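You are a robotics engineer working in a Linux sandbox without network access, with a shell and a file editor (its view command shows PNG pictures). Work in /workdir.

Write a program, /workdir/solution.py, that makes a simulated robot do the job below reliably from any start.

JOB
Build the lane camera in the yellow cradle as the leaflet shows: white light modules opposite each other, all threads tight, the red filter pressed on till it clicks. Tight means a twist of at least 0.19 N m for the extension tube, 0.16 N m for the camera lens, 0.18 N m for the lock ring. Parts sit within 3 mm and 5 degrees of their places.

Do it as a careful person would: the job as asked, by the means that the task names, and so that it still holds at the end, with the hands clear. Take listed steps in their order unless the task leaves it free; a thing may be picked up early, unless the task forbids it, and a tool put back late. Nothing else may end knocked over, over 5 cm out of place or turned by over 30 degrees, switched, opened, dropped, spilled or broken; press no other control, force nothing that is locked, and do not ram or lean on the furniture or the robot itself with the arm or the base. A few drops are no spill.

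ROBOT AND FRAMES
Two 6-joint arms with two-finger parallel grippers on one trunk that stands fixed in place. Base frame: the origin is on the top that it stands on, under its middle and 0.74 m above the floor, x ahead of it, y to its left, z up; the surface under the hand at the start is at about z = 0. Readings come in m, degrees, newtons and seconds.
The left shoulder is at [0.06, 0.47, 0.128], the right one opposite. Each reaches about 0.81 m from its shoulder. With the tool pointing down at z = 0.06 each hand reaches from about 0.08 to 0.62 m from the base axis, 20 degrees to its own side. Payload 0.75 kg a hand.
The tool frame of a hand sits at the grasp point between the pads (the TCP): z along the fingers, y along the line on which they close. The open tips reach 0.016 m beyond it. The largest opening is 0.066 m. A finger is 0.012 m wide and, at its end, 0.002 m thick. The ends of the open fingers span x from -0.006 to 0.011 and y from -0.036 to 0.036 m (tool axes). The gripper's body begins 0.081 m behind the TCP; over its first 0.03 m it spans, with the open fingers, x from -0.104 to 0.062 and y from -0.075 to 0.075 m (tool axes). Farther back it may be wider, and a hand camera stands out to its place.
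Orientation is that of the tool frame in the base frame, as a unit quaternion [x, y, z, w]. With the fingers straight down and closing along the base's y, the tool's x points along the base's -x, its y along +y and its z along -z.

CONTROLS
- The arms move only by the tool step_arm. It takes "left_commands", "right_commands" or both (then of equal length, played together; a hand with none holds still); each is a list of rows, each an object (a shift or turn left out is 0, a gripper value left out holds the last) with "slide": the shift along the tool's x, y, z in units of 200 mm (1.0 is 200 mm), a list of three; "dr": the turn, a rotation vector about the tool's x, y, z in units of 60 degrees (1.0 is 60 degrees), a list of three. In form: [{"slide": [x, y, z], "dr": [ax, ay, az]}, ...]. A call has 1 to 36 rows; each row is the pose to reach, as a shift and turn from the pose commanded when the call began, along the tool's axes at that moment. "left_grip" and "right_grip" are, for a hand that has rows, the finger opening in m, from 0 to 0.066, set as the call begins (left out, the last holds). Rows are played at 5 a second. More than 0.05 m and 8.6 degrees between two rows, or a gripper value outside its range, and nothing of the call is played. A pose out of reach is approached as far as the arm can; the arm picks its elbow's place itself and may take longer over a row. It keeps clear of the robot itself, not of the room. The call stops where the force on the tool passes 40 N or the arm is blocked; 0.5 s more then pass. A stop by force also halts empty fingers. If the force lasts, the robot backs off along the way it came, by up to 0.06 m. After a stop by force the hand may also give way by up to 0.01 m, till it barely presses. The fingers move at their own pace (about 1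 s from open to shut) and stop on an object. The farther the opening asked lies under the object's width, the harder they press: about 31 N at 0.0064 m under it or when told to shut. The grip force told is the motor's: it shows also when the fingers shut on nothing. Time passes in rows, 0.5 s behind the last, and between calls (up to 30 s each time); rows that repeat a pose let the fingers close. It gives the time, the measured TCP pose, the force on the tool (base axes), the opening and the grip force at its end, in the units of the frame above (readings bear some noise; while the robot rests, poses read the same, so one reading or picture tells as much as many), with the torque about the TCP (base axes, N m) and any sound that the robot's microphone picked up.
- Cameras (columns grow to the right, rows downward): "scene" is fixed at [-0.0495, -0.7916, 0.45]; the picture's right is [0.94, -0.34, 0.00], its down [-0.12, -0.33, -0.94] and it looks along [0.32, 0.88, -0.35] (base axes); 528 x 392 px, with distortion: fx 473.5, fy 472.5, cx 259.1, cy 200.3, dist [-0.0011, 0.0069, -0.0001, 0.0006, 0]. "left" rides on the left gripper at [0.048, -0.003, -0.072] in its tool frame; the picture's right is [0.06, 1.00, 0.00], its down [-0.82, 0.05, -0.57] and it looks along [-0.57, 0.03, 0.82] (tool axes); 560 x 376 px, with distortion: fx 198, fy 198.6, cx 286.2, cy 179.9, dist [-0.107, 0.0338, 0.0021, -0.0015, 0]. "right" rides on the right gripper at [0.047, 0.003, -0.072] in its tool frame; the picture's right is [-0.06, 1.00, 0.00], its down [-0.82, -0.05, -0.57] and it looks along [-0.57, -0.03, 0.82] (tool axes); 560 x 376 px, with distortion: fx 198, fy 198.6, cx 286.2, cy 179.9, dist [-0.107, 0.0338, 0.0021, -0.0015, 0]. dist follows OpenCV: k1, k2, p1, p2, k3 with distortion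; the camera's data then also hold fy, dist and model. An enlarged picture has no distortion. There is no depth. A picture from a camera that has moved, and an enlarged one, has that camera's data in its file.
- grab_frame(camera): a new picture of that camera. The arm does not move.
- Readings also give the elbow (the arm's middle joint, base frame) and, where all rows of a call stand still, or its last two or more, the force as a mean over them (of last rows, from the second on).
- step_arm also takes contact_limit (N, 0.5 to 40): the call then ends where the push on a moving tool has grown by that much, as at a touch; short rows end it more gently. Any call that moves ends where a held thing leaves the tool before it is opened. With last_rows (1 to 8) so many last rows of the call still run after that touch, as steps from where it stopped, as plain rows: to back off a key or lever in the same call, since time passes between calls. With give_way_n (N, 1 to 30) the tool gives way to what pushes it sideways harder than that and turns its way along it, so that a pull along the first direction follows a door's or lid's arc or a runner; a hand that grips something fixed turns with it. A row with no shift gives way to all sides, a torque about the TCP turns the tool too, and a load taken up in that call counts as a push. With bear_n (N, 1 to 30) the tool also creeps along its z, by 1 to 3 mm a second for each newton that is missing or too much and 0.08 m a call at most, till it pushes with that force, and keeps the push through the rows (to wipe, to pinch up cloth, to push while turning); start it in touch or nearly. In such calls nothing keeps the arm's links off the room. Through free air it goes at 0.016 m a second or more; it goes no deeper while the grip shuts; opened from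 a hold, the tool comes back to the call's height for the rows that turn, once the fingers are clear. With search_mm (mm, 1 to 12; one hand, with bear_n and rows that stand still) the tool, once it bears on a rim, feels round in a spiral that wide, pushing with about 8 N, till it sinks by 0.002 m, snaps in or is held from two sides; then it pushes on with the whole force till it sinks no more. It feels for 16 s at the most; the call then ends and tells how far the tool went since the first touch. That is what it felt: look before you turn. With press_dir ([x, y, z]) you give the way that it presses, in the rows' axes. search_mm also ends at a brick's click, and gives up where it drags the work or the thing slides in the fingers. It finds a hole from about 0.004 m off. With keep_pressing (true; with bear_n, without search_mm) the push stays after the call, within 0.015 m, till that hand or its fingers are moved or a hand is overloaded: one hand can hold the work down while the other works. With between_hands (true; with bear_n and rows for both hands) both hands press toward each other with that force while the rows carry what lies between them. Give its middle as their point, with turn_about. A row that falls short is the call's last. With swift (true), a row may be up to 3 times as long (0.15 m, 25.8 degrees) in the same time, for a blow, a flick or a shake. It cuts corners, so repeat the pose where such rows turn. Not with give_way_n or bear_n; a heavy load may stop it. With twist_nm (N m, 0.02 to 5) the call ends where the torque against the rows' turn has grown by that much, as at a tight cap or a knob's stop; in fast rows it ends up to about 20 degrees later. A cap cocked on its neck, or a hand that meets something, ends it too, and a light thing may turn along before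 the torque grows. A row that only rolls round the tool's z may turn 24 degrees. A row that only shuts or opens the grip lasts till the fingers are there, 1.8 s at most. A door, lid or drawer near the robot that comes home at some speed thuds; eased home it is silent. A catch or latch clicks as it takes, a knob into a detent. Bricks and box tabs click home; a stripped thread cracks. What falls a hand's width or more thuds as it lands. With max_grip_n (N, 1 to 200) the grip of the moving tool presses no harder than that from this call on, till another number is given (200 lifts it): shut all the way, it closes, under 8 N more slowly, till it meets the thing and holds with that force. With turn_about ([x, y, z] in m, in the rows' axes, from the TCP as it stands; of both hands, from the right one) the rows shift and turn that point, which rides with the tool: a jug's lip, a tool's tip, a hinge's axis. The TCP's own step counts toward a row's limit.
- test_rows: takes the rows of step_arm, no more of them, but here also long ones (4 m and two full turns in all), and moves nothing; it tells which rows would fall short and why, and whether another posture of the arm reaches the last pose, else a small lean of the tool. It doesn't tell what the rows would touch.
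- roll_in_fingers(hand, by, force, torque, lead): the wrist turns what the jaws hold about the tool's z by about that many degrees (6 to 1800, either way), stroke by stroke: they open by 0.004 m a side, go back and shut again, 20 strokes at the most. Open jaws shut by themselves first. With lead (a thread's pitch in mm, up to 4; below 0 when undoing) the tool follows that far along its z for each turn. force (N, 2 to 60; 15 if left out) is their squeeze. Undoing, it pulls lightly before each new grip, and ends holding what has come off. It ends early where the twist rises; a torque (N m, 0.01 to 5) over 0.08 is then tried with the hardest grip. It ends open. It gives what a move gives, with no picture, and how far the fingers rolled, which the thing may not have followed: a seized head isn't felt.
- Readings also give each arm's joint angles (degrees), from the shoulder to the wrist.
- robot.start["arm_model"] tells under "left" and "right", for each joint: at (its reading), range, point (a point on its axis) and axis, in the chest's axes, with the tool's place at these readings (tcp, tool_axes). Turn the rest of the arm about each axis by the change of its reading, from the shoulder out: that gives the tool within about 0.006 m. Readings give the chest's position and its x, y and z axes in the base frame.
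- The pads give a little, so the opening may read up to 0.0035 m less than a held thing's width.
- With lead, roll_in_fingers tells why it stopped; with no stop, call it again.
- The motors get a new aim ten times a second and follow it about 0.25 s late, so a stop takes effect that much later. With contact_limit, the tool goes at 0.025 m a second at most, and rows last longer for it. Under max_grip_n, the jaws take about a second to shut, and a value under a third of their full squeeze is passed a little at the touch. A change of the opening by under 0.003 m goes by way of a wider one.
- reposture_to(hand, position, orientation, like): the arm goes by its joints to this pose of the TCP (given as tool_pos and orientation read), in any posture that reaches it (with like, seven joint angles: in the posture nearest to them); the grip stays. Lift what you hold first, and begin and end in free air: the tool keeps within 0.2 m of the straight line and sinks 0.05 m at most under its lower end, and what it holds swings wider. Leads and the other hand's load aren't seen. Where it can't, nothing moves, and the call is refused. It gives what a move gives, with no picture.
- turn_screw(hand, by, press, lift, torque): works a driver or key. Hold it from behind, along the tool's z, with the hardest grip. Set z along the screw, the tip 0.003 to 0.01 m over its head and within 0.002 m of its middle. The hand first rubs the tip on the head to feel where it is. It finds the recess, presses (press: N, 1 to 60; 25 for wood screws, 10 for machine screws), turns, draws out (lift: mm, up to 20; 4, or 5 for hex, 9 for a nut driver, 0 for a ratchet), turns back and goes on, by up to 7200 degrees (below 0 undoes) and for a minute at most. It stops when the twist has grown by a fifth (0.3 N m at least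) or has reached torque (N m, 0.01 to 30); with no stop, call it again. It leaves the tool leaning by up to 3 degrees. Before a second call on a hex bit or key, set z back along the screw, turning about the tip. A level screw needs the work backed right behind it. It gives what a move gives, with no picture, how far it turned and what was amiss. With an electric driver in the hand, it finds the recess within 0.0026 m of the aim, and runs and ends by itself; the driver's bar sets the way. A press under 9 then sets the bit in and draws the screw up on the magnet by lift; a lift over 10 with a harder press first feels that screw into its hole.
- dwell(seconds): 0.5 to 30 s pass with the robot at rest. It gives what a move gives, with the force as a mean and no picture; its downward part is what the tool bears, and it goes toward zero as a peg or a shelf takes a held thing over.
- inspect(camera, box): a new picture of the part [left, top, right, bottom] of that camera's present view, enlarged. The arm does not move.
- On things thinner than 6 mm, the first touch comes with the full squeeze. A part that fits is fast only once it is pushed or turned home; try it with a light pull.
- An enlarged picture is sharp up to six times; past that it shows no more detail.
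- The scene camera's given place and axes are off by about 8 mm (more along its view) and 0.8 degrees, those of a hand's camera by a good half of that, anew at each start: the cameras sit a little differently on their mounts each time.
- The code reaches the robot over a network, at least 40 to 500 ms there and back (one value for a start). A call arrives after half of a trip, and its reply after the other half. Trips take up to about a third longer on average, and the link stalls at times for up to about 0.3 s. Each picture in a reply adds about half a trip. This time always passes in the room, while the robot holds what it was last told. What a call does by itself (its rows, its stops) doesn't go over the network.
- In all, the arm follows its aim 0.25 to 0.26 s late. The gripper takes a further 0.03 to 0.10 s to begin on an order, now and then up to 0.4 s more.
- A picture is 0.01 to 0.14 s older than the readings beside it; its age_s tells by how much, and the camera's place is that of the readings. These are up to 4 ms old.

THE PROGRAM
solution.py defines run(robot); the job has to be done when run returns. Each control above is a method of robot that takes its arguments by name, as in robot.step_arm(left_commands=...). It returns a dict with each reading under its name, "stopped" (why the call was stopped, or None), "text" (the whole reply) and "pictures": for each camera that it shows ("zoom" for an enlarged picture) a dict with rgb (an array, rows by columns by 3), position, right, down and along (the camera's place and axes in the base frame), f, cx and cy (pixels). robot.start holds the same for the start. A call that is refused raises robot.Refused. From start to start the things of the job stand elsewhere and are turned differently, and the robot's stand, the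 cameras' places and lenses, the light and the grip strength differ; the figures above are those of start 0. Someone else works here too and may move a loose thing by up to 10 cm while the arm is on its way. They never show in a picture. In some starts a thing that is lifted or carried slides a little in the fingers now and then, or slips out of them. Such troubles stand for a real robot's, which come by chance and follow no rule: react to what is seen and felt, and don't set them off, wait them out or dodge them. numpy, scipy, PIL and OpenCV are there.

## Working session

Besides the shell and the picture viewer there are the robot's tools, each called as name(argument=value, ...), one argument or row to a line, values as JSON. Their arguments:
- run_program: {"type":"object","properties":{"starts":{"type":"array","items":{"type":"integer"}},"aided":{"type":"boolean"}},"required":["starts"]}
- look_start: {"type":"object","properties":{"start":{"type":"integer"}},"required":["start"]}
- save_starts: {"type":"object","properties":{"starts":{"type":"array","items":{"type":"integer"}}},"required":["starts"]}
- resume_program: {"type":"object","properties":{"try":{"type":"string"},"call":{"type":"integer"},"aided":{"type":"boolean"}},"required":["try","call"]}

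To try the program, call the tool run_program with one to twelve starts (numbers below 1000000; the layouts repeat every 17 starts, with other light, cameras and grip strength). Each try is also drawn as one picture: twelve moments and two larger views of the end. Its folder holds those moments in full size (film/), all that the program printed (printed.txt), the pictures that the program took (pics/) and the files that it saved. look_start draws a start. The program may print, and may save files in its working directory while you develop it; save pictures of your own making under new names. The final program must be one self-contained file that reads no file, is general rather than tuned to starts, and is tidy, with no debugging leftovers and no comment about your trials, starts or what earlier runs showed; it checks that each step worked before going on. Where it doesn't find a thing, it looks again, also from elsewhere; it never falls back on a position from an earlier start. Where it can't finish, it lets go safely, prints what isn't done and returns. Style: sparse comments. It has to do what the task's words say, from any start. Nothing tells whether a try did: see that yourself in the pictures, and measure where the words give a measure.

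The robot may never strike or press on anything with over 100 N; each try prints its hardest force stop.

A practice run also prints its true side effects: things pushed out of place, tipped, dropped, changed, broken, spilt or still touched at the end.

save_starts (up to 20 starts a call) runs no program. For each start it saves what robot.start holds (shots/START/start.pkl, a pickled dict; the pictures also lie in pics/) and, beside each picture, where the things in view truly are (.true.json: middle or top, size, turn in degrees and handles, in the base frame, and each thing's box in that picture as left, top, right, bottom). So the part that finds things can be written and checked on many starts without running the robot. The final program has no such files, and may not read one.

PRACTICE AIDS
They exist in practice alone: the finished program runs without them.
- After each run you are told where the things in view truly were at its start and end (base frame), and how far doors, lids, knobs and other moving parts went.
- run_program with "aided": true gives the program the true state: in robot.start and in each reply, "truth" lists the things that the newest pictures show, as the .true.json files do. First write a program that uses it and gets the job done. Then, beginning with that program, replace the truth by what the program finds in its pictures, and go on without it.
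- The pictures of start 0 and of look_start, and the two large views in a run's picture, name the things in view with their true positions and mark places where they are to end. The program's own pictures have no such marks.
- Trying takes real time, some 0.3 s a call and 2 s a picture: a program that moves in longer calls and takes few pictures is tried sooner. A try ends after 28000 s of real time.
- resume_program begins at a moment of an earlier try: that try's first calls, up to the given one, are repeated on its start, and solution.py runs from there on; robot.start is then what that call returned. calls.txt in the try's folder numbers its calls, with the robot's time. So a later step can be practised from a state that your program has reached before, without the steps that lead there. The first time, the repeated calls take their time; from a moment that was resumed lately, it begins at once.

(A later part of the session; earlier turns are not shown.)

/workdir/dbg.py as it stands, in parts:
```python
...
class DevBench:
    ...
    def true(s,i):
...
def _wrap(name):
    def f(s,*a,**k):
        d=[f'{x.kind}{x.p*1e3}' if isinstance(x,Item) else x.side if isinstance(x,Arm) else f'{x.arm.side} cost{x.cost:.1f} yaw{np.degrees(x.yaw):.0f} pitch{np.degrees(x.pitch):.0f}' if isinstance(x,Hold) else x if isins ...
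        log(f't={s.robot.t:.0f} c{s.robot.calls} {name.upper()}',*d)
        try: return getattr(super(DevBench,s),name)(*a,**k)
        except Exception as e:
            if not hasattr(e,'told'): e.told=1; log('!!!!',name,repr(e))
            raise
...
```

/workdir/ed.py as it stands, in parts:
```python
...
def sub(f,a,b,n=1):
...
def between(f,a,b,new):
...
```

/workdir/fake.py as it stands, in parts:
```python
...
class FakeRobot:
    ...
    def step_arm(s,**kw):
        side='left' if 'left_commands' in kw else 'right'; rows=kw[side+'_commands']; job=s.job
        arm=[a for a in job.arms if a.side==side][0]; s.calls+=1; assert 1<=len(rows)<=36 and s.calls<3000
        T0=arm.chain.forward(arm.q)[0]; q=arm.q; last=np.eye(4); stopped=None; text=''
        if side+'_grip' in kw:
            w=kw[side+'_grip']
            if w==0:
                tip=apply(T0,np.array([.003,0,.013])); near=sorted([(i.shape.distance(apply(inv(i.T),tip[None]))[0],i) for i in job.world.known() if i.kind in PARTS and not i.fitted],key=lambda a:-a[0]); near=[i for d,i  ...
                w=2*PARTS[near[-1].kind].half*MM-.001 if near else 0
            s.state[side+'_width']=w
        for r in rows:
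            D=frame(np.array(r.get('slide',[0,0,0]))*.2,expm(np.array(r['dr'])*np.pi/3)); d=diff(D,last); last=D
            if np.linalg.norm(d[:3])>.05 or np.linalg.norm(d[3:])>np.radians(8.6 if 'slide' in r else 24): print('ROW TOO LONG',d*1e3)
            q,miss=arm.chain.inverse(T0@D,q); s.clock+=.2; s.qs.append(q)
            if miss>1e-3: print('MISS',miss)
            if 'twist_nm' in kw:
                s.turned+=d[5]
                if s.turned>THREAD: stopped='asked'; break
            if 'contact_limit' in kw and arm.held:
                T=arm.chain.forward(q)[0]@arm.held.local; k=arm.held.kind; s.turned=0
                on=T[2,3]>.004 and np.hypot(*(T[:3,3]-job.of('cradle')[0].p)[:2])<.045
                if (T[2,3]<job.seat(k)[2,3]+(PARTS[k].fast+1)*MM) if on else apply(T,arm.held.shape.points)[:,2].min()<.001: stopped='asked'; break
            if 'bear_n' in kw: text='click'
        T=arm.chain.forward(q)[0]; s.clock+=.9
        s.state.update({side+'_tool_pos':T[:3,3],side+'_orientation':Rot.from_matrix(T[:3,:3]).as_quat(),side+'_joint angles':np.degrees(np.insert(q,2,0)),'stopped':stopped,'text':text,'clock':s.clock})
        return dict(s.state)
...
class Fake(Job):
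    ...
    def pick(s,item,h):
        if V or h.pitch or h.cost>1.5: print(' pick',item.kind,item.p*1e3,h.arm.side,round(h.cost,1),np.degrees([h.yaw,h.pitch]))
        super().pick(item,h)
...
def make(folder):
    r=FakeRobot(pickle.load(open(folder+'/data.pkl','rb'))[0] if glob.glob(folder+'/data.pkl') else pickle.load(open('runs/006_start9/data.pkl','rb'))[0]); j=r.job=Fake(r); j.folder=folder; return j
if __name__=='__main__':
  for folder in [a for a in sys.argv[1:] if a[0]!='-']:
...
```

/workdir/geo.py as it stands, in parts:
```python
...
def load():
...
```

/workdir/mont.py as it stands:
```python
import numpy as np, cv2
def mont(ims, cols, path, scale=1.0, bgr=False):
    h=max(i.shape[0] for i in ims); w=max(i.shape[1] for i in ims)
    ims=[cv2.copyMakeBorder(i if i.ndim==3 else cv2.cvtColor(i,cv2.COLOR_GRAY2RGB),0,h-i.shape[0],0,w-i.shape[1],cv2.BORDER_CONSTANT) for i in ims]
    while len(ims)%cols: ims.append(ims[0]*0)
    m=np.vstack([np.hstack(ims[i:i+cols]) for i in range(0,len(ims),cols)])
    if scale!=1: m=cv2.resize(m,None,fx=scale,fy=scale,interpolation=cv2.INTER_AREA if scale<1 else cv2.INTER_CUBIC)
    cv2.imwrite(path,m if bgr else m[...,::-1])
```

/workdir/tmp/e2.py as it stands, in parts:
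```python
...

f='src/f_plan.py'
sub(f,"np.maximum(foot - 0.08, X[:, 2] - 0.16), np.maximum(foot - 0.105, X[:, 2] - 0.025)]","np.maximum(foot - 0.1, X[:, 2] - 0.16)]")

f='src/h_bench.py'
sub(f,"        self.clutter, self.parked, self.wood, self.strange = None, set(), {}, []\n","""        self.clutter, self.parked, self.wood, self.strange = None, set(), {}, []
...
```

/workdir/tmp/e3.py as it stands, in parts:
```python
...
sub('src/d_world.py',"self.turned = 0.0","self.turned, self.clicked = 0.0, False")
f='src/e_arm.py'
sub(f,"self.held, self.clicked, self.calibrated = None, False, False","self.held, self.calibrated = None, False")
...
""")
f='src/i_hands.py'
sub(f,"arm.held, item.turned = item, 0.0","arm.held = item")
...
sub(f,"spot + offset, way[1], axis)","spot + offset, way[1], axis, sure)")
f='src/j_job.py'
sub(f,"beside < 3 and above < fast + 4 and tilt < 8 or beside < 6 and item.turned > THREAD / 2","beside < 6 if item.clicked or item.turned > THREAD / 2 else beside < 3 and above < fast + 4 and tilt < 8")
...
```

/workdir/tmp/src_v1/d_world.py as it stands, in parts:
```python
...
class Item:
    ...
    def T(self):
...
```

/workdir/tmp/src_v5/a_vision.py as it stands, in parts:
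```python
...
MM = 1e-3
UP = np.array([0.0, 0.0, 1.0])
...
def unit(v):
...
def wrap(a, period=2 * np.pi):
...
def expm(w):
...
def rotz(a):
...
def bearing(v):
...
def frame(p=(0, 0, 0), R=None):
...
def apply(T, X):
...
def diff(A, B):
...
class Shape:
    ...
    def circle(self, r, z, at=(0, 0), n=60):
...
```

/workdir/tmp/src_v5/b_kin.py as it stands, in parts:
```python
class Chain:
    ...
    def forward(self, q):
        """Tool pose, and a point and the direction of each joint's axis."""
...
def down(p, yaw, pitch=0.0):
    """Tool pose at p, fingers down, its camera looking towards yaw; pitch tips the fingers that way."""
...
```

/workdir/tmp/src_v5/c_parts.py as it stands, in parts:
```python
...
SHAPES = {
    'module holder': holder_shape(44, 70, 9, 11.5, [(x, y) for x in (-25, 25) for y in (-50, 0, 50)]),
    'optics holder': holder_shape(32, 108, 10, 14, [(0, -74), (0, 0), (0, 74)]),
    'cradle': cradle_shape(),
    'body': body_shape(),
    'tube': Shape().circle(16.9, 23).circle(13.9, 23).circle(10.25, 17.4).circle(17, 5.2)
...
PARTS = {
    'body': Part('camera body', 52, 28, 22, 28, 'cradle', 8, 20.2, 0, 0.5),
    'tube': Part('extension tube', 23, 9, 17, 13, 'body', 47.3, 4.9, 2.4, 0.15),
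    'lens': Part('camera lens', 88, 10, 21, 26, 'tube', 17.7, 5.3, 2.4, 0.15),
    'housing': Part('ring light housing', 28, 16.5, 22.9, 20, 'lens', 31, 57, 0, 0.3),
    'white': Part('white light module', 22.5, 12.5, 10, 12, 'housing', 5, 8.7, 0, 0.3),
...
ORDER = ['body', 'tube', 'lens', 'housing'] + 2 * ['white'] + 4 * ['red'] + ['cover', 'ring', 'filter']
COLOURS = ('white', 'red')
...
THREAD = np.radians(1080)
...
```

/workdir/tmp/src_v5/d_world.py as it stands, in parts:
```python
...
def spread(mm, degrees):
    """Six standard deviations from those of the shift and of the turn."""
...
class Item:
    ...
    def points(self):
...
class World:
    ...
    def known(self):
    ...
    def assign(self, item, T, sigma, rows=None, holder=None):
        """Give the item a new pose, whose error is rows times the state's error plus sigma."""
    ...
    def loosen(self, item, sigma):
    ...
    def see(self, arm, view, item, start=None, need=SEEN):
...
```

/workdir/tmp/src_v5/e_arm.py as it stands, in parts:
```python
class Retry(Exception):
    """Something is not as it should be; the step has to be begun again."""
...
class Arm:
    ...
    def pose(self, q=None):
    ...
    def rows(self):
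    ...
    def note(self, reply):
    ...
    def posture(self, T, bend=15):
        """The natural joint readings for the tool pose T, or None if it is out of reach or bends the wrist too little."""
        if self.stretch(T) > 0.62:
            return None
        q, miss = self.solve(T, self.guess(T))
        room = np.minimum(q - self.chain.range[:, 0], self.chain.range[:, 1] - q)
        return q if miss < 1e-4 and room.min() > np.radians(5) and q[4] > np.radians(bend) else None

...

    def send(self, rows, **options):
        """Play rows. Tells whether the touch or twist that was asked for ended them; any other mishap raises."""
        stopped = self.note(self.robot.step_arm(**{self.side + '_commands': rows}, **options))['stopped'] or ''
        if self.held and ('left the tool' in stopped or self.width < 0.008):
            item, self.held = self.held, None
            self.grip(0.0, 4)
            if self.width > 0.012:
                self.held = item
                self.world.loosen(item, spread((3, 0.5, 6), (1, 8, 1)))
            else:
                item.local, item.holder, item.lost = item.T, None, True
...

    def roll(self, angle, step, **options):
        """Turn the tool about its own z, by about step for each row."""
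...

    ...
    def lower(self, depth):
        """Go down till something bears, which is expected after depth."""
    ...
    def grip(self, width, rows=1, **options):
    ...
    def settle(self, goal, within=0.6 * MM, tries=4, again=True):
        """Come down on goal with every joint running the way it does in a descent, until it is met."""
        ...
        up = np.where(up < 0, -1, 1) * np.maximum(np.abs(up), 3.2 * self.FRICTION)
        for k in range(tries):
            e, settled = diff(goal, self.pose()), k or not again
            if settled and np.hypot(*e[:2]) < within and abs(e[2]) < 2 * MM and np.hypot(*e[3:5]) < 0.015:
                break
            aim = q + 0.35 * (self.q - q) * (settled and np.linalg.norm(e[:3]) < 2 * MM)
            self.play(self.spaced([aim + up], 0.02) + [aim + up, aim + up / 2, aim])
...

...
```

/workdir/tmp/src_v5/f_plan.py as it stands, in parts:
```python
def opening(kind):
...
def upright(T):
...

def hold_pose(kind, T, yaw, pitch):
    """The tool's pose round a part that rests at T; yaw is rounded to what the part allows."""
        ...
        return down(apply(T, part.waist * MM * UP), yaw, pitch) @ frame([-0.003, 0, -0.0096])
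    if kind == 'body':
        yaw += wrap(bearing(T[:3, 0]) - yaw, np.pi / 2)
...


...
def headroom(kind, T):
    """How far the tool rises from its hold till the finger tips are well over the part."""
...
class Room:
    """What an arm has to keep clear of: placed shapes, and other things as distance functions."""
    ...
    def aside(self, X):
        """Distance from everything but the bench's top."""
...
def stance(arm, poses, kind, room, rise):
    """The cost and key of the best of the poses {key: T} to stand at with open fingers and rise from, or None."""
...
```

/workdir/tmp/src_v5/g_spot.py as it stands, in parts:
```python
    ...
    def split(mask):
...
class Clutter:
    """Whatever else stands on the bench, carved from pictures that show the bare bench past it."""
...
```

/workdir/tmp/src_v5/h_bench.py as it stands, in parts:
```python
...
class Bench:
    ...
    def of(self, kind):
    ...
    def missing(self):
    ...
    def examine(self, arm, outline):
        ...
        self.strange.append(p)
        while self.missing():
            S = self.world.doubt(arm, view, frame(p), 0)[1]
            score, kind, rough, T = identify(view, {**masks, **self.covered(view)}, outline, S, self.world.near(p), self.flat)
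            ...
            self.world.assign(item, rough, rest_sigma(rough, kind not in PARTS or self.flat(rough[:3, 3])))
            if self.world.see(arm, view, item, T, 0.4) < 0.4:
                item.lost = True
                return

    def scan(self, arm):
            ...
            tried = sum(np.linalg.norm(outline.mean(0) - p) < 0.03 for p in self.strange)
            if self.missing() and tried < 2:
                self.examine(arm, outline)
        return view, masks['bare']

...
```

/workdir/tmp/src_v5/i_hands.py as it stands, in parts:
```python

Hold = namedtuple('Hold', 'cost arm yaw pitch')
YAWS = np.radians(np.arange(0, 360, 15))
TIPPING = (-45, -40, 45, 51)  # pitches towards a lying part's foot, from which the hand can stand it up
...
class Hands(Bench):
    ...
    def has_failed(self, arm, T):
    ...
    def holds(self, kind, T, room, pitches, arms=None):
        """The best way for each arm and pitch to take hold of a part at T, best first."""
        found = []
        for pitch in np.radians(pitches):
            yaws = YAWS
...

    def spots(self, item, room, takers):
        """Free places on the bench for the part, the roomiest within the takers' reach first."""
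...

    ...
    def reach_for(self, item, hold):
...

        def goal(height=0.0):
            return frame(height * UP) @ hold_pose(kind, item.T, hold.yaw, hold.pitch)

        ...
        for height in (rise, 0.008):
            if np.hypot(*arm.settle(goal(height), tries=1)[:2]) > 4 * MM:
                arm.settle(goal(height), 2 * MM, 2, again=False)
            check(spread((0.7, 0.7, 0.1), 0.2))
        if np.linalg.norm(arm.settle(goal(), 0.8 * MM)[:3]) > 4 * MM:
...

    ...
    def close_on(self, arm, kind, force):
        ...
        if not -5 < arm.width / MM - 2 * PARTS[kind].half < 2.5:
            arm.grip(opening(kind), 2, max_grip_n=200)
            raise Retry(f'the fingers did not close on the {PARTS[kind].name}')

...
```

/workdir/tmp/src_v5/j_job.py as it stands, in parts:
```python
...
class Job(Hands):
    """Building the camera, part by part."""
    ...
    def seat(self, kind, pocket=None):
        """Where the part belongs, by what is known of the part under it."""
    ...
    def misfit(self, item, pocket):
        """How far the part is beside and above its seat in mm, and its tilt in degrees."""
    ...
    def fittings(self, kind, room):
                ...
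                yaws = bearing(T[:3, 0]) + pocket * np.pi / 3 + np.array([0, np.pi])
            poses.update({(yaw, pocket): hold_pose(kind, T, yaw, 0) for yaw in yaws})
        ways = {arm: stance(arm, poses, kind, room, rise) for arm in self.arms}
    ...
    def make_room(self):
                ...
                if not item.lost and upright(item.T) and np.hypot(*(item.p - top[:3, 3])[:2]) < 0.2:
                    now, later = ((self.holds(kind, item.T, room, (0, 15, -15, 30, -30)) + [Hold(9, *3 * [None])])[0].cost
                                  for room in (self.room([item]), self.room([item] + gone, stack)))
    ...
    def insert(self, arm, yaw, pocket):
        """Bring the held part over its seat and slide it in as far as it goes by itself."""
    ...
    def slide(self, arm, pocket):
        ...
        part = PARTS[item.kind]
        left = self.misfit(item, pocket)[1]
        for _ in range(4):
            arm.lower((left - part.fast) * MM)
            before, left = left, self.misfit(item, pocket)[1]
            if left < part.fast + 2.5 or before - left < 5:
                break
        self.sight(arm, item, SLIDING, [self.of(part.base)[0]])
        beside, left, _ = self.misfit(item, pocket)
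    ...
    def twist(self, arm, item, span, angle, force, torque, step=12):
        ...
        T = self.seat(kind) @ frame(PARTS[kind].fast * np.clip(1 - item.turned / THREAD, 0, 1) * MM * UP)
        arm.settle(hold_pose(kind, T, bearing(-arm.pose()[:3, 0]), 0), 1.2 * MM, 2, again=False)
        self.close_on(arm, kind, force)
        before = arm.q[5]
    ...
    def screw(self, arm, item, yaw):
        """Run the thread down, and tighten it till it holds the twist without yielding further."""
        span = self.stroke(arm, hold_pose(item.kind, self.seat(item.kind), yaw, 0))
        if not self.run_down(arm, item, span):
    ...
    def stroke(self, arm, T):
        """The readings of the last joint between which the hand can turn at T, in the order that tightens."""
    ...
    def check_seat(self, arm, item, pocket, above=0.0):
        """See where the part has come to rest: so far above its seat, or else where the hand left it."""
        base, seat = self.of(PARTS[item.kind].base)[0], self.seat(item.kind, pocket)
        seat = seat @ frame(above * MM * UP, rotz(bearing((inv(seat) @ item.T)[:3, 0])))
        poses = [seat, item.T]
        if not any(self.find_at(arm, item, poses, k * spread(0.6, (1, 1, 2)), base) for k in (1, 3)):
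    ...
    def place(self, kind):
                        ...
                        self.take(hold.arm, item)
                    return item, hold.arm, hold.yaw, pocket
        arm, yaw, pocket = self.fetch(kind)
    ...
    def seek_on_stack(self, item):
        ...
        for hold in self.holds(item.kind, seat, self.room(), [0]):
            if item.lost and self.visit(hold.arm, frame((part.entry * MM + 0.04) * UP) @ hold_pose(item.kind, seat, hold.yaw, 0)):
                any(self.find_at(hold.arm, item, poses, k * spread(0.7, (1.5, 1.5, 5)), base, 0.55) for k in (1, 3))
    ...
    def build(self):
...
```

```bash
cd /workdir && cat > tmp/e20.py <<'E'
exec(open('ed.py').read())
E_,F,H,I,J='src/e_arm.py','src/f_plan.py','src/h_bench.py','src/i_hands.py','src/j_job.py'
between(E_,"    def send(self","    def roll(",'''    def call(self, rows, **options):
        return self.note(self.robot.step_arm(**{self.side + '_commands': rows}, **options))['stopped'] or ''

    def send(self, rows, **options):
        """Play rows. Tells whether the touch or twist that was asked for ended them; any other mishap raises."""
        stopped = self.call(rows, **options)
        if self.held and ('left the tool' in stopped or self.width < 0.008):
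            item = self.held
            self.call([{'slide': [0, 0, 0]}] * 4, **{self.side + '_grip': 0.0})
            if self.width > 0.012:
                self.world.loosen(item, spread((3, 0.5, 6), (1, 8, 1)))
            else:
                self.held, item.local, item.holder, item.lost = None, item.T, None, True
            raise Retry(f'the {PARTS[item.kind].name} has slipped in the fingers')
        if stopped and 'asked' not in stopped:
            raise Retry(stopped)
        return bool(stopped)

''')
sub(E_,'''        for k in range(tries):
            e, settled = diff(goal, self.pose()), k or not again
            if settled and np.hypot(*e[:2]) < within and abs(e[2]) < 2 * MM and np.hypot(*e[3:5]) < 0.015:
                break
''','''        for k in range(tries + 2):
            e, settled = diff(goal, self.pose()), k or not again
            met = np.hypot(*e[:2]) < within and abs(e[2]) < 2 * MM and np.hypot(*e[3:5]) < 0.015
            if settled and met or k >= tries and np.linalg.norm(e[:3]) < 4 * MM:
                break
''')
sub(I,'''            if np.hypot(*arm.settle(goal(height), tries=1)[:2]) > 4 * MM:
                arm.settle(goal(height), 2 * MM, 2, again=False)
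''','''            arm.settle(goal(height), tries=1)
''')
sub(J,'''        arm.settle(hold_pose(kind, T, bearing(-arm.pose()[:3, 0]), 0), 1.2 * MM, 2, again=False)
''','''        if np.linalg.norm(arm.settle(hold_pose(kind, T, bearing(-arm.pose()[:3, 0])), 1.2 * MM, 2, False)[:3]) > 5 * MM:
            raise Retry(f'the hand does not get round the {PARTS[kind].name}')
''')
sub(J,"arm.grip(opening(kind), 2, max_grip_n=200)","arm.grip(opening(kind) + 0.01, 2, max_grip_n=200)")
sub(J,'''        left = self.misfit(item, pocket)[1]
        for _ in range(4):
            arm.lower((left - part.fast) * MM)
            before, left = left, self.misfit(item, pocket)[1]
            if left < part.fast + 2.5 or before - left < 5:
                break
''','''        left, stalls = self.misfit(item, pocket)[1], 0
        for _ in range(5):
            arm.lower((left - part.fast) * MM)
            before, left = left, self.misfit(item, pocket)[1]
            stalls += before - left < 5
            if left < part.fast + 2.5 or stalls == 2:
                break
''')
sub(J,'''        base, seat = self.of(PARTS[item.kind].base)[0], self.seat(item.kind, pocket)
''','''        base, seat = self.of(PARTS[item.kind].base)[0], self.seat(item.kind, pocket)
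        self.world.loosen(base, spread(0, (0, 0, 3 * (pocket is not None))))
''')
# lean
between(F,"def hold_pose(","    if kind == 'body':",'''def hold_pose(kind, T, yaw, pitch=0.0, lean=0.0):
    """The tool's pose round a part that rests at T; yaw is rounded to what the part allows."""
    part = PARTS[kind]
    if not upright(T):
        yaw += wrap(bearing(T[:3, 2]) - yaw, np.pi) if T[2, 2] > -0.7 else 0
        R = expm(lean * T[:3, 2]) @ down(UP, yaw, pitch)[:3, :3]
        return frame(apply(T, part.waist * MM * UP), R) @ frame([-0.003, 0, -0.0096])
''')
sub(I,"'cost arm yaw pitch'","'cost arm angles'")
between(I,"        found = []\n        for pitch","    def spots(",'''        found, yaws, leans = [], YAWS, [0]
        if kind == 'body' and upright(T):
            yaws = bearing(T[:3, 0]) + np.arange(4) * np.pi / 2
        elif kind != 'body' and abs(T[2, 2]) < 0.7:
            leans = np.radians([0, 8, -8, 16, -16])
        for pitch in np.radians(pitches):
            if not upright(T):
                yaws = bearing(T[:3, 2]) + np.array([np.pi * (pitch > 0)] if pitches is TIPPING else [0, np.pi])
            for arm in arms or self.arms:
                poses = {(yaw, pitch, lean): hold_pose(kind, T, yaw, pitch, lean) for yaw in yaws for lean in leans}
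                poses = {angles: pose for angles, pose in poses.items() if not self.has_failed(arm, pose)}
                way = stance(arm, poses, kind, room, headroom(kind, T))
                found += [Hold(way[0], arm, way[1])] if way else []
        return sorted(found, key=lambda h: h.cost)

''')
sub(I,"hold.yaw, hold.pitch","*hold.angles",0)
sub(J,"Hold(9, *3 * [None])","Hold(9, None, None)")
sub(J,"hold.arm, hold.yaw, pocket","hold.arm, hold.angles[0], pocket")
sub(J,"seat, hold.yaw, 0)","seat, *hold.angles)")
sub(J,"hold_pose(kind, T, yaw, 0)","hold_pose(kind, T, yaw)")
sub(J,"self.seat(item.kind), yaw, 0)","self.seat(item.kind), yaw)")
sub('dbg.py',"yaw{np.degrees(x.yaw):.0f} pitch{np.degrees(x.pitch):.0f}","{np.degrees(x.angles).round()}")
sub('fake.py',"if V or h.pitch or","if V or h.angles[1] or h.angles[2] or")
sub('fake.py',"[h.yaw,h.pitch]","h.angles")
# holders and oblique lying
sub(H,'''        while self.missing():
            S =''','''        while len(self.world.known()) < len(self.world.items):
            S =''')
sub(H,'''            if self.world.see(arm, view, item, T, 0.4) < 0.4:
''','''            doubtful = kind != 'lens' and not upright(T) and unit(view.T[:3, 3] - p)[2] < 0.7
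            if doubtful or self.world.see(arm, view, item, T, 0.4) < 0.4:
''')
sub(H,'''            if self.missing() and tried < 2:
''','''            plate = np.ptp(outline, axis=0).max() > 0.12 and len(self.world.known()) < len(self.world.items)
            if (self.missing() or plate) and tried < 2:
''')
E
python3 tmp/e20.py && timeout 300 python3 fake.py runs/019_start32 -v 2>&1 | tail -30
```

```text
 pick lens [100. 251.  21.] left 0.8 [-90. -40.   0.]
  down lens [115. 135.   0.] [0. 0. 1.]
 pick lens [115. 135.   0.] left 0.1 [285.   0.   0.]
 pick housing [ 146. -154.   -0.] right 0.0 [75.  0.  0.]
  down housing [145. -60.   0.] [0. 0. 1.]
 pick housing [145. -60.   0.] left 0.1 [285.   0.   0.]
   gap 3 lack 0 right [ 240. -414.  240.] None [ 40.  32.  61.  83.  92. 101. 110. 119. 143. 165. 185. 180. 177. 175. 174. 174. 157. 140. 124. 107.  91.  75.  60.  46.  33.  22.  18.  25.  13.   3.] [ 240. -414.  240.]
 pick white [ 120. -285.    0.] right 0.1 [75.  0.  0.]
 pick white [ 500. -216.    0.] right 0.3 [ 0. 15.  0.]
  down white [115. 120.   0.] [0. 0. 1.]
 pick white [115. 120.   0.] left 0.0 [285.   0.   0.]
   gap 3 lack 0 right [ 240. -414.  240.] None [ 38.  61.  65.  67.  69.  70.  71.  73.  97. 122. 134. 131. 133. 140. 152. 162. 162. 160. 160. 163. 150. 128. 108.  91.  77.  59.  42.  28.  12.  15.   9.   3.] [ 240. -414.  240.]
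 pick red [ 196. -331.    0.] right 0.1 [75.  0.  0.]
 pick red [ 240. -131.    0.] right 0.1 [30.  0.  0.]
   gap 6 lack 0 right [340.   8. 158.] red [ 31.  45.  64.  85. 106.  98.  89.  78.  68.  58.  49.  41.  32.  35.  32.  31.  29.  27.  22.  19.  17.  16.   6.] [340.   8. 158.]
 pick red [201.  45.   1.] left 0.5 [315.  15.   0.]
   gap 3 lack 0 right [ 240. -414.  240.] None [ 22.  30.  56.  82. 110. 125. 142. 146. 141. 139. 138. 138. 140. 144. 148. 134. 122. 111.  93.  76.  61.  47.  34.  25.  16.  20.  11.   3.] [ 240. -414.  240.]
  down red [130. 120.   0.] [0. 0. 1.]
 pick red [130. 120.   0.] left 0.0 [285.   0.   0.]
 pick red [ 423. -402.    0.] right 0.7 [ 60. -15.   0.]
  down red [130. 120.   0.] [0. 0. 1.]
 pick red [130. 120.   0.] left 0.0 [285.   0.   0.]
   gap 3 lack 0 right [ 240. -414.  240.] None [ 30.  42.  59.  81.  87.  90.  92.  94. 121. 139. 132. 131. 135. 144. 157. 158. 157. 159. 154. 132. 111.  94.  79.  67.  48.  29.  14.  15.   9.   3.] [ 240. -414.  240.]
 pick cover [ 388. -110.   -0.] right 0.1 [60.  0.  0.]
  down cover [130. 105.   0.] [0. 0. 1.]
 pick cover [130. 105.   0.] left 0.1 [285.   0.   0.]
   gap 3 lack 0 right [ 240. -414.  240.] None [ 39.  62.  50.  75.  74.  73.  73.  74.  77.  81. 107. 133. 158. 175. 184. 176. 170. 167. 165. 165. 167. 150. 130. 110.  91.  72.  55.  38.  25.  18.  25.  13.   3.] [ 240. -414.  240.]
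 pick ring [287. 170.  -0.] left 0.3 [330.   0.   0.]
 pick filter [372. 196.   0.] left 0.1 [315.   0.   0.]
cpu 64 calls 350 clock 798 pics 182
```

```bash
cd /workdir && python3 - <<'E'
import json,glob,numpy as np
f=sorted(glob.glob('shots/15/pics/*.true.json')); print(f)
d=json.load(open([x for x in f if 'scene' in x][0]))
t=d if isinstance(d,list) else d.get('things',d)
for x in t: print({k:v for k,v in x.items() if k not in('box','handles')})
E
```

```text
['shots/15/pics/000_left.true.json', 'shots/15/pics/000_right.true.json', 'shots/15/pics/000_scene.true.json']
{'name': 'camera body', 'centre': [0.2, -0.033, 0.026], 'size': [0.044, 0.044, 0.052], 'yaw': 72.0, 'tilt': 0, 'foot_top_z': [0.0, 0.052]}
{'name': 'ring light housing', 'centre': [0.146, -0.152, 0.014], 'size': [0.108, 0.108, 0.028], 'yaw': 10.0, 'tilt': 0, 'foot_top_z': [0.0, 0.028]}
{'name': 'red light module', 'centre': [0.201, 0.046, 0.011], 'size': [0.02, 0.02, 0.022], 'yaw': -79.0, 'tilt': 0, 'foot_top_z': [0.0, 0.023]}
{'name': 'red light module', 'centre': [0.196, -0.327, 0.011], 'size': [0.02, 0.02, 0.022], 'yaw': -31.0, 'tilt': 0, 'foot_top_z': [0.0, 0.023]}
{'name': 'white light module', 'centre': [0.497, -0.212, 0.011], 'size': [0.02, 0.02, 0.022], 'yaw': -88.0, 'tilt': 0, 'foot_top_z': [0.0, 0.023]}
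{'name': 'red light module', 'centre': [0.24, -0.129, 0.011], 'size': [0.02, 0.02, 0.022], 'yaw': 74.0, 'tilt': 0, 'foot_top_z': [0.0, 0.023]}
{'name': 'red light module', 'centre': [0.421, -0.397, 0.011], 'size': [0.02, 0.02, 0.022], 'yaw': 17.0, 'tilt': 0, 'foot_top_z': [0.0, 0.023]}
{'name': 'window cover', 'centre': [0.387, -0.108, 0.008], 'size': [0.108, 0.108, 0.015], 'yaw': -64.0, 'tilt': 0, 'foot_top_z': [0.0, 0.015]}
{'name': 'extension tube', 'centre': [0.112, 0.197, 0.012], 'size': [0.034, 0.034, 0.023], 'yaw': 60.0, 'tilt': 0, 'foot_top_z': [0.0, 0.023]}
{'name': 'camera lens', 'centre': [0.437, 0.197, 0.02], 'size': [0.042, 0.042, 0.088], 'yaw': -116.0, 'tilt': 96, 'foot_top_z': [-0.008, 0.047]}
{'name': 'lock ring', 'centre': [0.286, 0.171, 0.007], 'size': [0.044, 0.044, 0.013], 'yaw': -122.0, 'tilt': 0, 'foot_top_z': [0.0, 0.013]}
{'name': 'red filter', 'centre': [0.37, 0.196, 0.009], 'size': [0.032, 0.032, 0.017], 'yaw': 61.0, 'tilt': 0, 'foot_top_z': [0.0, 0.017]}
{'name': 'module holder', 'centre': [0.3, -0.26, 0.005], 'size': [0.088, 0.14, 0.009], 'yaw': -90.0, 'tilt': 0, 'foot_top_z': [0.0, 0.009]}
{'name': 'optics holder', 'centre': [0.334, 0.316, 0.005], 'size': [0.064, 0.216, 0.01], 'yaw': -79.0, 'tilt': 0, 'foot_top_z': [0.0, 0.01]}
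{'name': 'leaflet', 'centre': [0.585, 0.066, 0.133], 'size': [0.42, 0.193, 0.265], 'yaw': -87.0, 'tilt': 0, 'foot_top_z': [0.0, 0.265]}
{'name': 'steel nest pin', 'centre': [0.3, -0.436, 0.041], 'size': [0.036, 0.036, 0.07], 'yaw': -90.0, 'tilt': 0, 'foot_top_z': [0.006, 0.076]}
```

```bash
cd /workdir && cat > tmp/lay.py <<'E'
exec(open('dev.py').read())
best={}
for f in sorted(glob.glob('runs/01[5-9]_*/world.pkl')):
    best[int(f.split('start')[1].split('/')[0])%17]=f
print(best)
im=np.full((700,1100,3),255,np.uint8)
R={k:np.linalg.norm(SHAPES[k].points[:,:2],axis=1).max() for k in PARTS}
for L,f in sorted(best.items()):
    items,h=pickle.load(open(f,'rb'))
    P=[(k,apply(T,SHAPES[k].middle),upright(T)) for k,T,lost in items if not lost]
    parts=[(k,p) for k,p,u in P if k in PARTS]
    g=min(np.hypot(*(p-q)[:2])-R[k]-R[l] for i,(k,p) in enumerate(parts) for l,q in parts[:i])
    c=[p for k,p,u in P if k=='cradle'][0]
    others=[(SHAPES[k],T) for k,T,lost in items if not lost and k not in PARTS]
    room=Room(others,[trunk]); go=min(room.aside(p[None]*[1,1,0]+[0,0,.004])[0]-R[k] for k,p in parts)
    print(L,'cradle',(c[:2]*1e3).round(),'mingap',round(g*1e3),'to fixtures',round(go*1e3),[k for k,p,u in P if not u], 'rad',[round(min(np.hypot(p[0]-.06,abs(p[1])-.47) for k,p in parts)*1e3),round(max(np.hypot(p[0]-.06,abs(p[1])-.47) for k,p in parts)*1e3)])
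    for k,p,u in P:
        col={'red':(0,0,255),'white':(150,150,150),'cradle':(0,200,255),'lens':(0,0,0),'body':(255,0,0)}.get(k,(0,160,0) if k in PARTS else (255,0,255))
        cv2.circle(im,(int(550-p[1]*1000),int(650-p[0]*1000)),int(R.get(k,.006)*300)+1,col,-1)
for s in(-1,1): cv2.circle(im,(550+s*470,590),8,(0,0,0),1); cv2.circle(im,(550+s*470,590),590,(200,200,200),1)
cv2.imwrite('tmp/a.png',im)
E
python3 tmp/lay.py
```

```text
{0: 'runs/019_start17/world.pkl', 6: 'runs/019_start23/world.pkl', 14: 'runs/019_start31/world.pkl', 16: 'runs/019_start33/world.pkl', 2: 'runs/019_start19/world.pkl', 3: 'runs/019_start20/world.pkl', 4: 'runs/019_start21/world.pkl', 8: 'runs/018_start8/world.pkl', 9: 'runs/018_start9/world.pkl', 1: 'runs/018_start1/world.pkl', 10: 'runs/018_start10/world.pkl', 5: 'runs/018_start5/world.pkl', 7: 'runs/019_start24/world.pkl', 11: 'runs/019_start28/world.pkl', 12: 'runs/019_start29/world.pkl', 15: 'runs/019_start32/world.pkl', 13: 'runs/019_start47/world.pkl'}
0 cradle [304.  28.] mingap 35 to fixtures -14 [] rad [178, 488]
1 cradle [256.  30.] mingap 39 to fixtures 1 [] rad [154, 531]
2 cradle [305.  82.] mingap 34 to fixtures -2 [] rad [167, 597]
3 cradle [259.  83.] mingap 20 to fixtures -4 ['lens'] rad [199, 493]
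4 cradle [310.  83.] mingap 31 to fixtures 1 [] rad [222, 552]
5 cradle [260.  31.] mingap 36 to fixtures 10 [] rad [191, 541]
6 cradle [310. 282.] mingap 18 to fixtures 11 [] rad [216, 594]
7 cradle [313. -18.] mingap 28 to fixtures 19 [] rad [129, 570]
8 cradle [311.  75.] mingap 38 to fixtures 1 [] rad [184, 566]
9 cradle [313. -20.] mingap 61 to fixtures 16 [] rad [164, 570]
10 cradle [310.  81.] mingap 27 to fixtures 0 [] rad [144, 585]
11 cradle [317. -18.] mingap 27 to fixtures 6 [] rad [258, 561]
12 cradle [308.  35.] mingap 24 to fixtures 18 [] rad [245, 502]
13 cradle [262. -21.] mingap 21 to fixtures 3 ['red'] rad [233, 527]
14 cradle [308. -21.] mingap 35 to fixtures 8 ['lens'] rad [200, 598]
15 cradle [311.  29.] mingap 30 to fixtures 26 ['lens'] rad [194, 508]
16 cradle [313.  32.] mingap 29 to fixtures 16 ['lens'] rad [232, 569]
```

View /workdir/tmp/a.png

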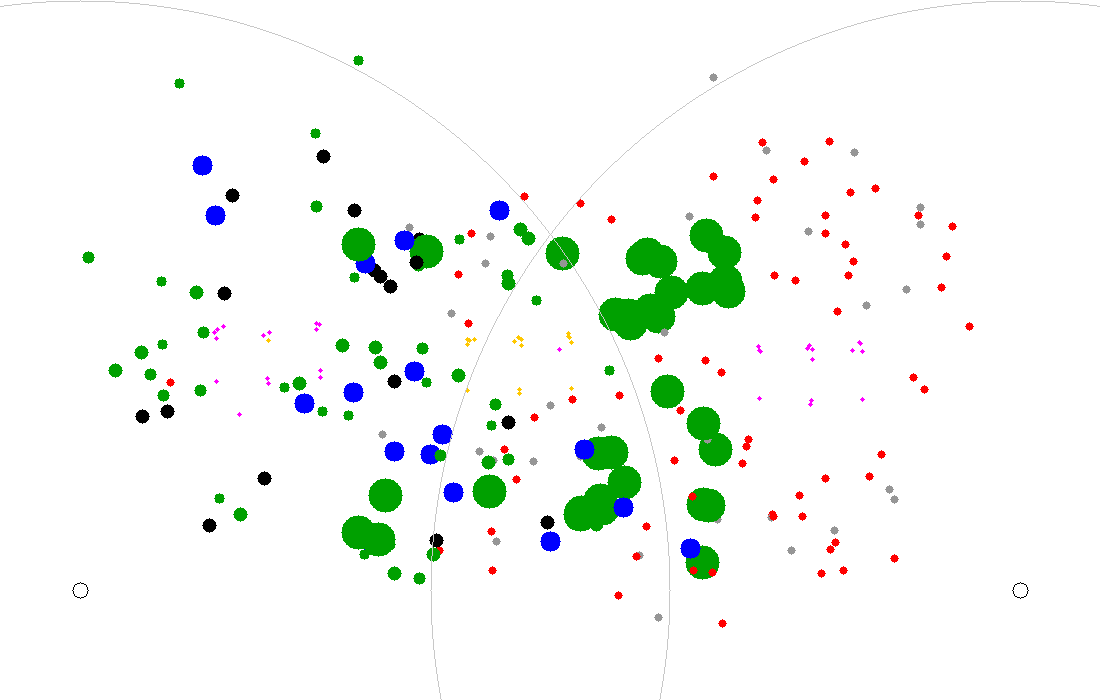

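```bash
cd /workdir && cat > rnd.py <<'E'
# planner test on random layouts: python3 rnd.py first count [-v]
import sys
exec(open('fake.py').read().split("if __name__")[0])
best={}
for f in sorted(glob.glob('runs/01[5-9]_*/world.pkl')): best[int(f.split('start')[1].split('/')[0])%17]=f[:-10]
W={L:pickle.load(open(f+'/world.pkl','rb')) for L,f in best.items()}
RAD={k:np.linalg.norm(SHAPES[k].points[:,:2],axis=1).max() for k in PARTS}
def cls(k): return 0 if k in COLOURS else 1 if k in('housing','cover') else 2
POOL={c:np.array([apply(T,SHAPES[k].middle)*[1,1,0] for it,h in W.values() for k,T,lost in it if not lost and k in PARTS and cls(k)==c]) for c in range(3)}
class Rnd(Fake):
    def explore(s):
        super().explore(); rng=np.random.default_rng(s.seed)
        parts=[i for i in s.world.items if i.kind in PARTS]
        for i in parts: i.lost=True
        fix=Room([(i.shape,i.T) for i in s.world.known()],[trunk]); placed=[]
        for i in sorted(parts,key=lambda i:-RAD[i.kind]):
            lying=i.kind=='lens' and rng.random()<.4
            for _ in range(3000):
                p=POOL[cls(i.kind)][rng.integers(len(POOL[cls(i.kind)]))]+np.r_[rng.normal(0,.03,2),0]
                T=frame(p,rotz(rng.uniform(0,6.3)))
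                if lying: T=T@frame(.02*UP,expm([0,np.radians(96),0]))@frame([0,0,-.044])
                X=apply(T,i.shape.points)[::3]*[1,1,0]+.002*UP; r=np.hypot(p[0]-.06,abs(p[1])-.47)
                if .14<r<.6 and p[0]>.02 and fix.aside(X).min()>.002 and s.clutter(X).min()>.008 and all(cdist(X,Y).min()>.018 and np.linalg.norm(p-Y.mean(0))>RAD[i.kind]+.02 and np.linalg.norm(p-Y.mean(0))>np.ptp(Y[:,0])/2 for Y in placed): break
            placed.append(X); s.world.assign(i,T,spread(1,1))
    def travel(s,arm,T):
        if '-r' in sys.argv: return super().travel(arm,T)
        q=arm.posture(T,0)
        if q is None: raise Retry('out of reach')
        s.parked.discard(arm); P=arm.chain.forward(q)[0]
        s.robot.state.update({arm.side+'_tool_pos':P[:3,3],arm.side+'_orientation':Rot.from_matrix(P[:3,:3]).as_quat(),arm.side+'_joint angles':np.degrees(np.insert(q,2,0)),'text':''}); arm.note(dict(s.robot.state))
    def pick(s,item,h):
        if V: Fake.pick(s,item,h)
        else: Job.pick(s,item,h)
    def set_down(s,*a,**k):
        s.moves+=1
        if V: Fake.set_down(s,*a,**k)
        else: Job.set_down(s,*a,**k)
    def screw(s,arm,item,yaw): s.stroke(arm,hold_pose(item.kind,s.seat(item.kind),yaw)); item.turned=THREAD
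    def seek(s,item): item.lost=False
def rmake(seed):
    folder=best[seed%17]; r=FakeRobot(pickle.load(open(folder+'/data.pkl','rb'))[0]); j=r.job=Rnd(r); j.folder=folder; j.seed=seed; j.moves=0; return j
def picture(j,name='tmp/a.png'):
    h=j.clutter.height; im=cv2.applyColorMap((np.sqrt(h/.285)*255).astype(np.uint8),cv2.COLORMAP_JET); im[h==0]=255; im=cv2.resize(im,None,fx=3,fy=3,interpolation=cv2.INTER_NEAREST)
    for i in j.world.known():
        for p in((i.points()-Clutter.CORNER)/Clutter.CELL+.5)*3: cv2.circle(im,(int(p[1]),int(p[0])),0,(0,0,0) if i.fitted or i.kind!=ORDER[min(len(j.done),12)] else (255,0,255))
    im=im[::-1,::-1].copy(); cv2.putText(im,f'{j.seed} {ORDER[min(len(j.done),12)]}',(330,410),0,.7,(0,0,0),2); cv2.imwrite(name,im)
if __name__=='__main__':
  a=[int(x) for x in sys.argv[1:] if x[0]!='-']
  for seed in (a if '-l' in sys.argv else range(a[0],a[0]+a[1])):
    t=time.time(); j=rmake(seed); res='ok'
    try: j.build()
    except (Impossible,Retry) as e: res='FAIL '+str(e)+' '+str([(i.p*1e3).round() for i in j.of(ORDER[len(j.done)]) if not i.fitted]); picture(j,f'tmp/f{seed}.png')
    print(seed,res,'moves',j.moves,'cpu',round(time.time()-t),flush=True)
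E
export OMP_NUM_THREADS=1 OPENBLAS_NUM_THREADS=1; (timeout 500 python3 rnd.py 0 34 > tmp/r0.txt 2>&1 &) ; timeout 500 python3 rnd.py 34 34 > tmp/r1.txt 2>&1; sleep 15; cat tmp/r0.txt tmp/r1.txt | grep -v " ok " ; cat tmp/r0.txt tmp/r1.txt | grep -c " ok "; tail -3 tmp/r0.txt
```

```text
23 FAIL there is no room to hand the red light module over [array([ 446., -309.,    0.]), array([ 124., -194.,    0.])] moves 5 cpu 13
57 FAIL there is no room to hand the red light module over [array([407., -70.,   0.]), array([ 421., -358.,    0.])] moves 3 cpu 11
50
24 ok moves 4 cpu 14
25 ok moves 6 cpu 17
26 ok moves 3 cpu 16
```

```bash
cd /workdir && python3 -c "
import cv2
from mont import mont
mont([cv2.imread(f'tmp/f{n}.png') for n in (23,57)],2,'tmp/a.png',1,bgr=True)"
```

```text
(no output)
```

View /workdir/tmp/a.png

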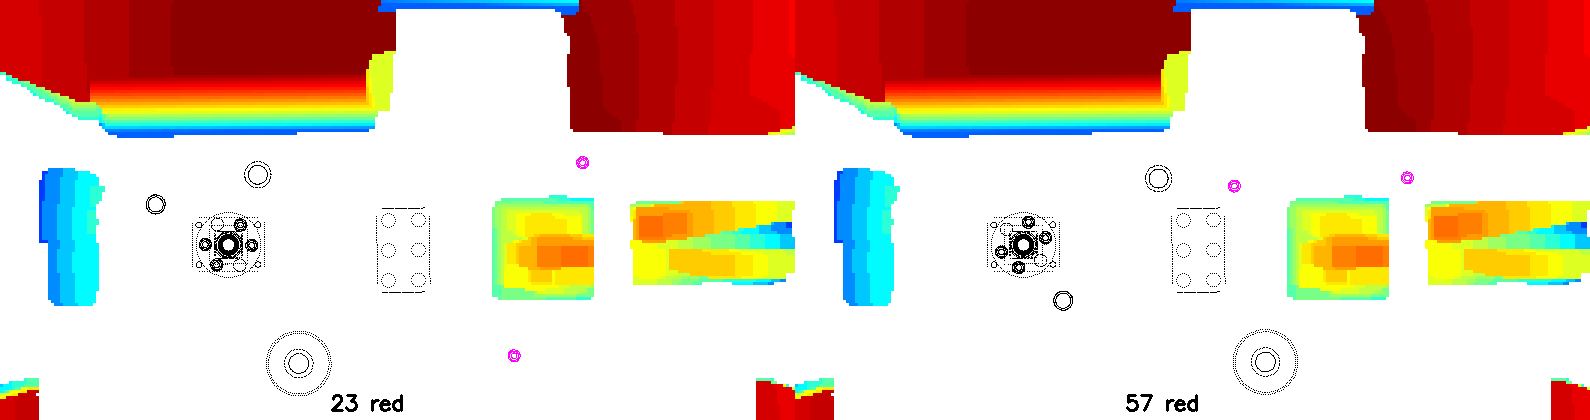

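```bash
cd /workdir && python3 -c "
import cv2,glob
from mont import mont
f=sorted(glob.glob('runs/019_start23/v0*.jpg'))
import pickle
L=[l for l in pickle.load(open('runs/019_start23/data.pkl','rb'))[1] if l['what']=='look'][:12]
mont([cv2.imdecode(l['view']['png'],1)[...,::-1] for l in L[6:12]],3,'tmp/a.png',1,bgr=True)"
```

```text
(no output)
```

View /workdir/tmp/a.png

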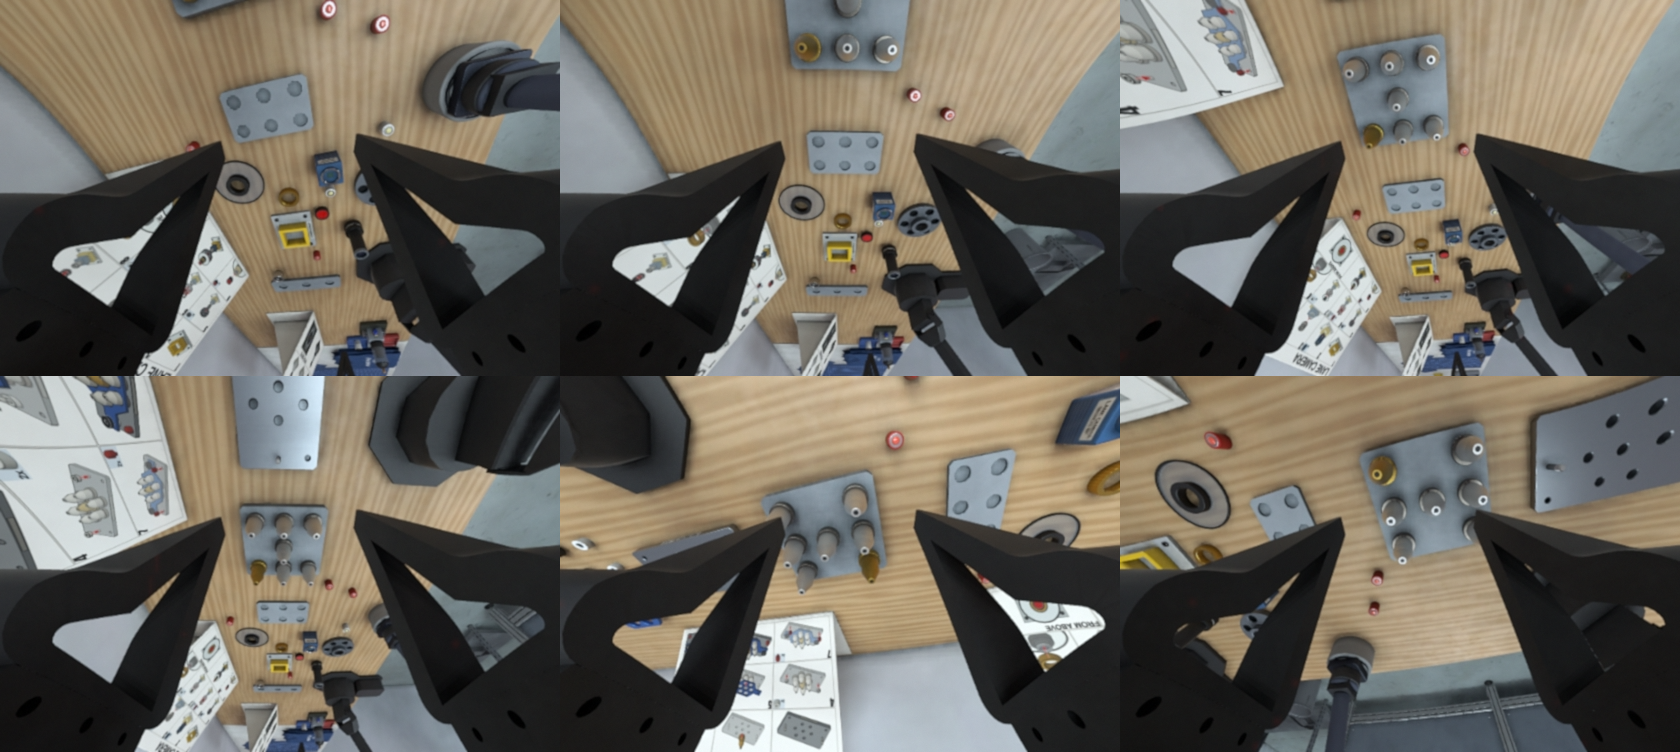

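```bash
cd /workdir && ls runs/002_start0/pics runs/003_start9/pics | head -60; ls tmp/*.png | head -40
```

```text
runs/002_start0/pics:
000_left.json
000_left.png
000_right.json
000_right.png
000_scene.json
000_scene.png

runs/003_start9/pics:
000_left.json
000_left.png
000_right.json
000_right.png
000_scene.json
000_scene.png
003_scene.json
003_scene.png
004_zoom.json
004_zoom.png
005_zoom.json
005_zoom.png
006_zoom.json
006_zoom.png
007_zoom.json
007_zoom.png
008_zoom.json
008_zoom.png
009_zoom.json
009_zoom.png
010_zoom.json
010_zoom.png
011_zoom.json
011_zoom.png
012_zoom.json
012_zoom.png
013_zoom.json
013_zoom.png
014_zoom.json
014_zoom.png
015_zoom.json
015_zoom.png
tmp/a.png
tmp/a0.png
tmp/a3.png
tmp/b.png
tmp/f23.png
tmp/f57.png
tmp/m.png
tmp/m1.png
tmp/m2.png
```

```bash
cd /workdir && python3 -c "
import cv2,glob
from mont import mont
f=sorted(glob.glob('runs/003_start9/pics/0*zoom.png'))
mont([cv2.imread(x) for x in f[:12]],3,'tmp/a.png',1,bgr=True)"
```

```text
(no output)
```

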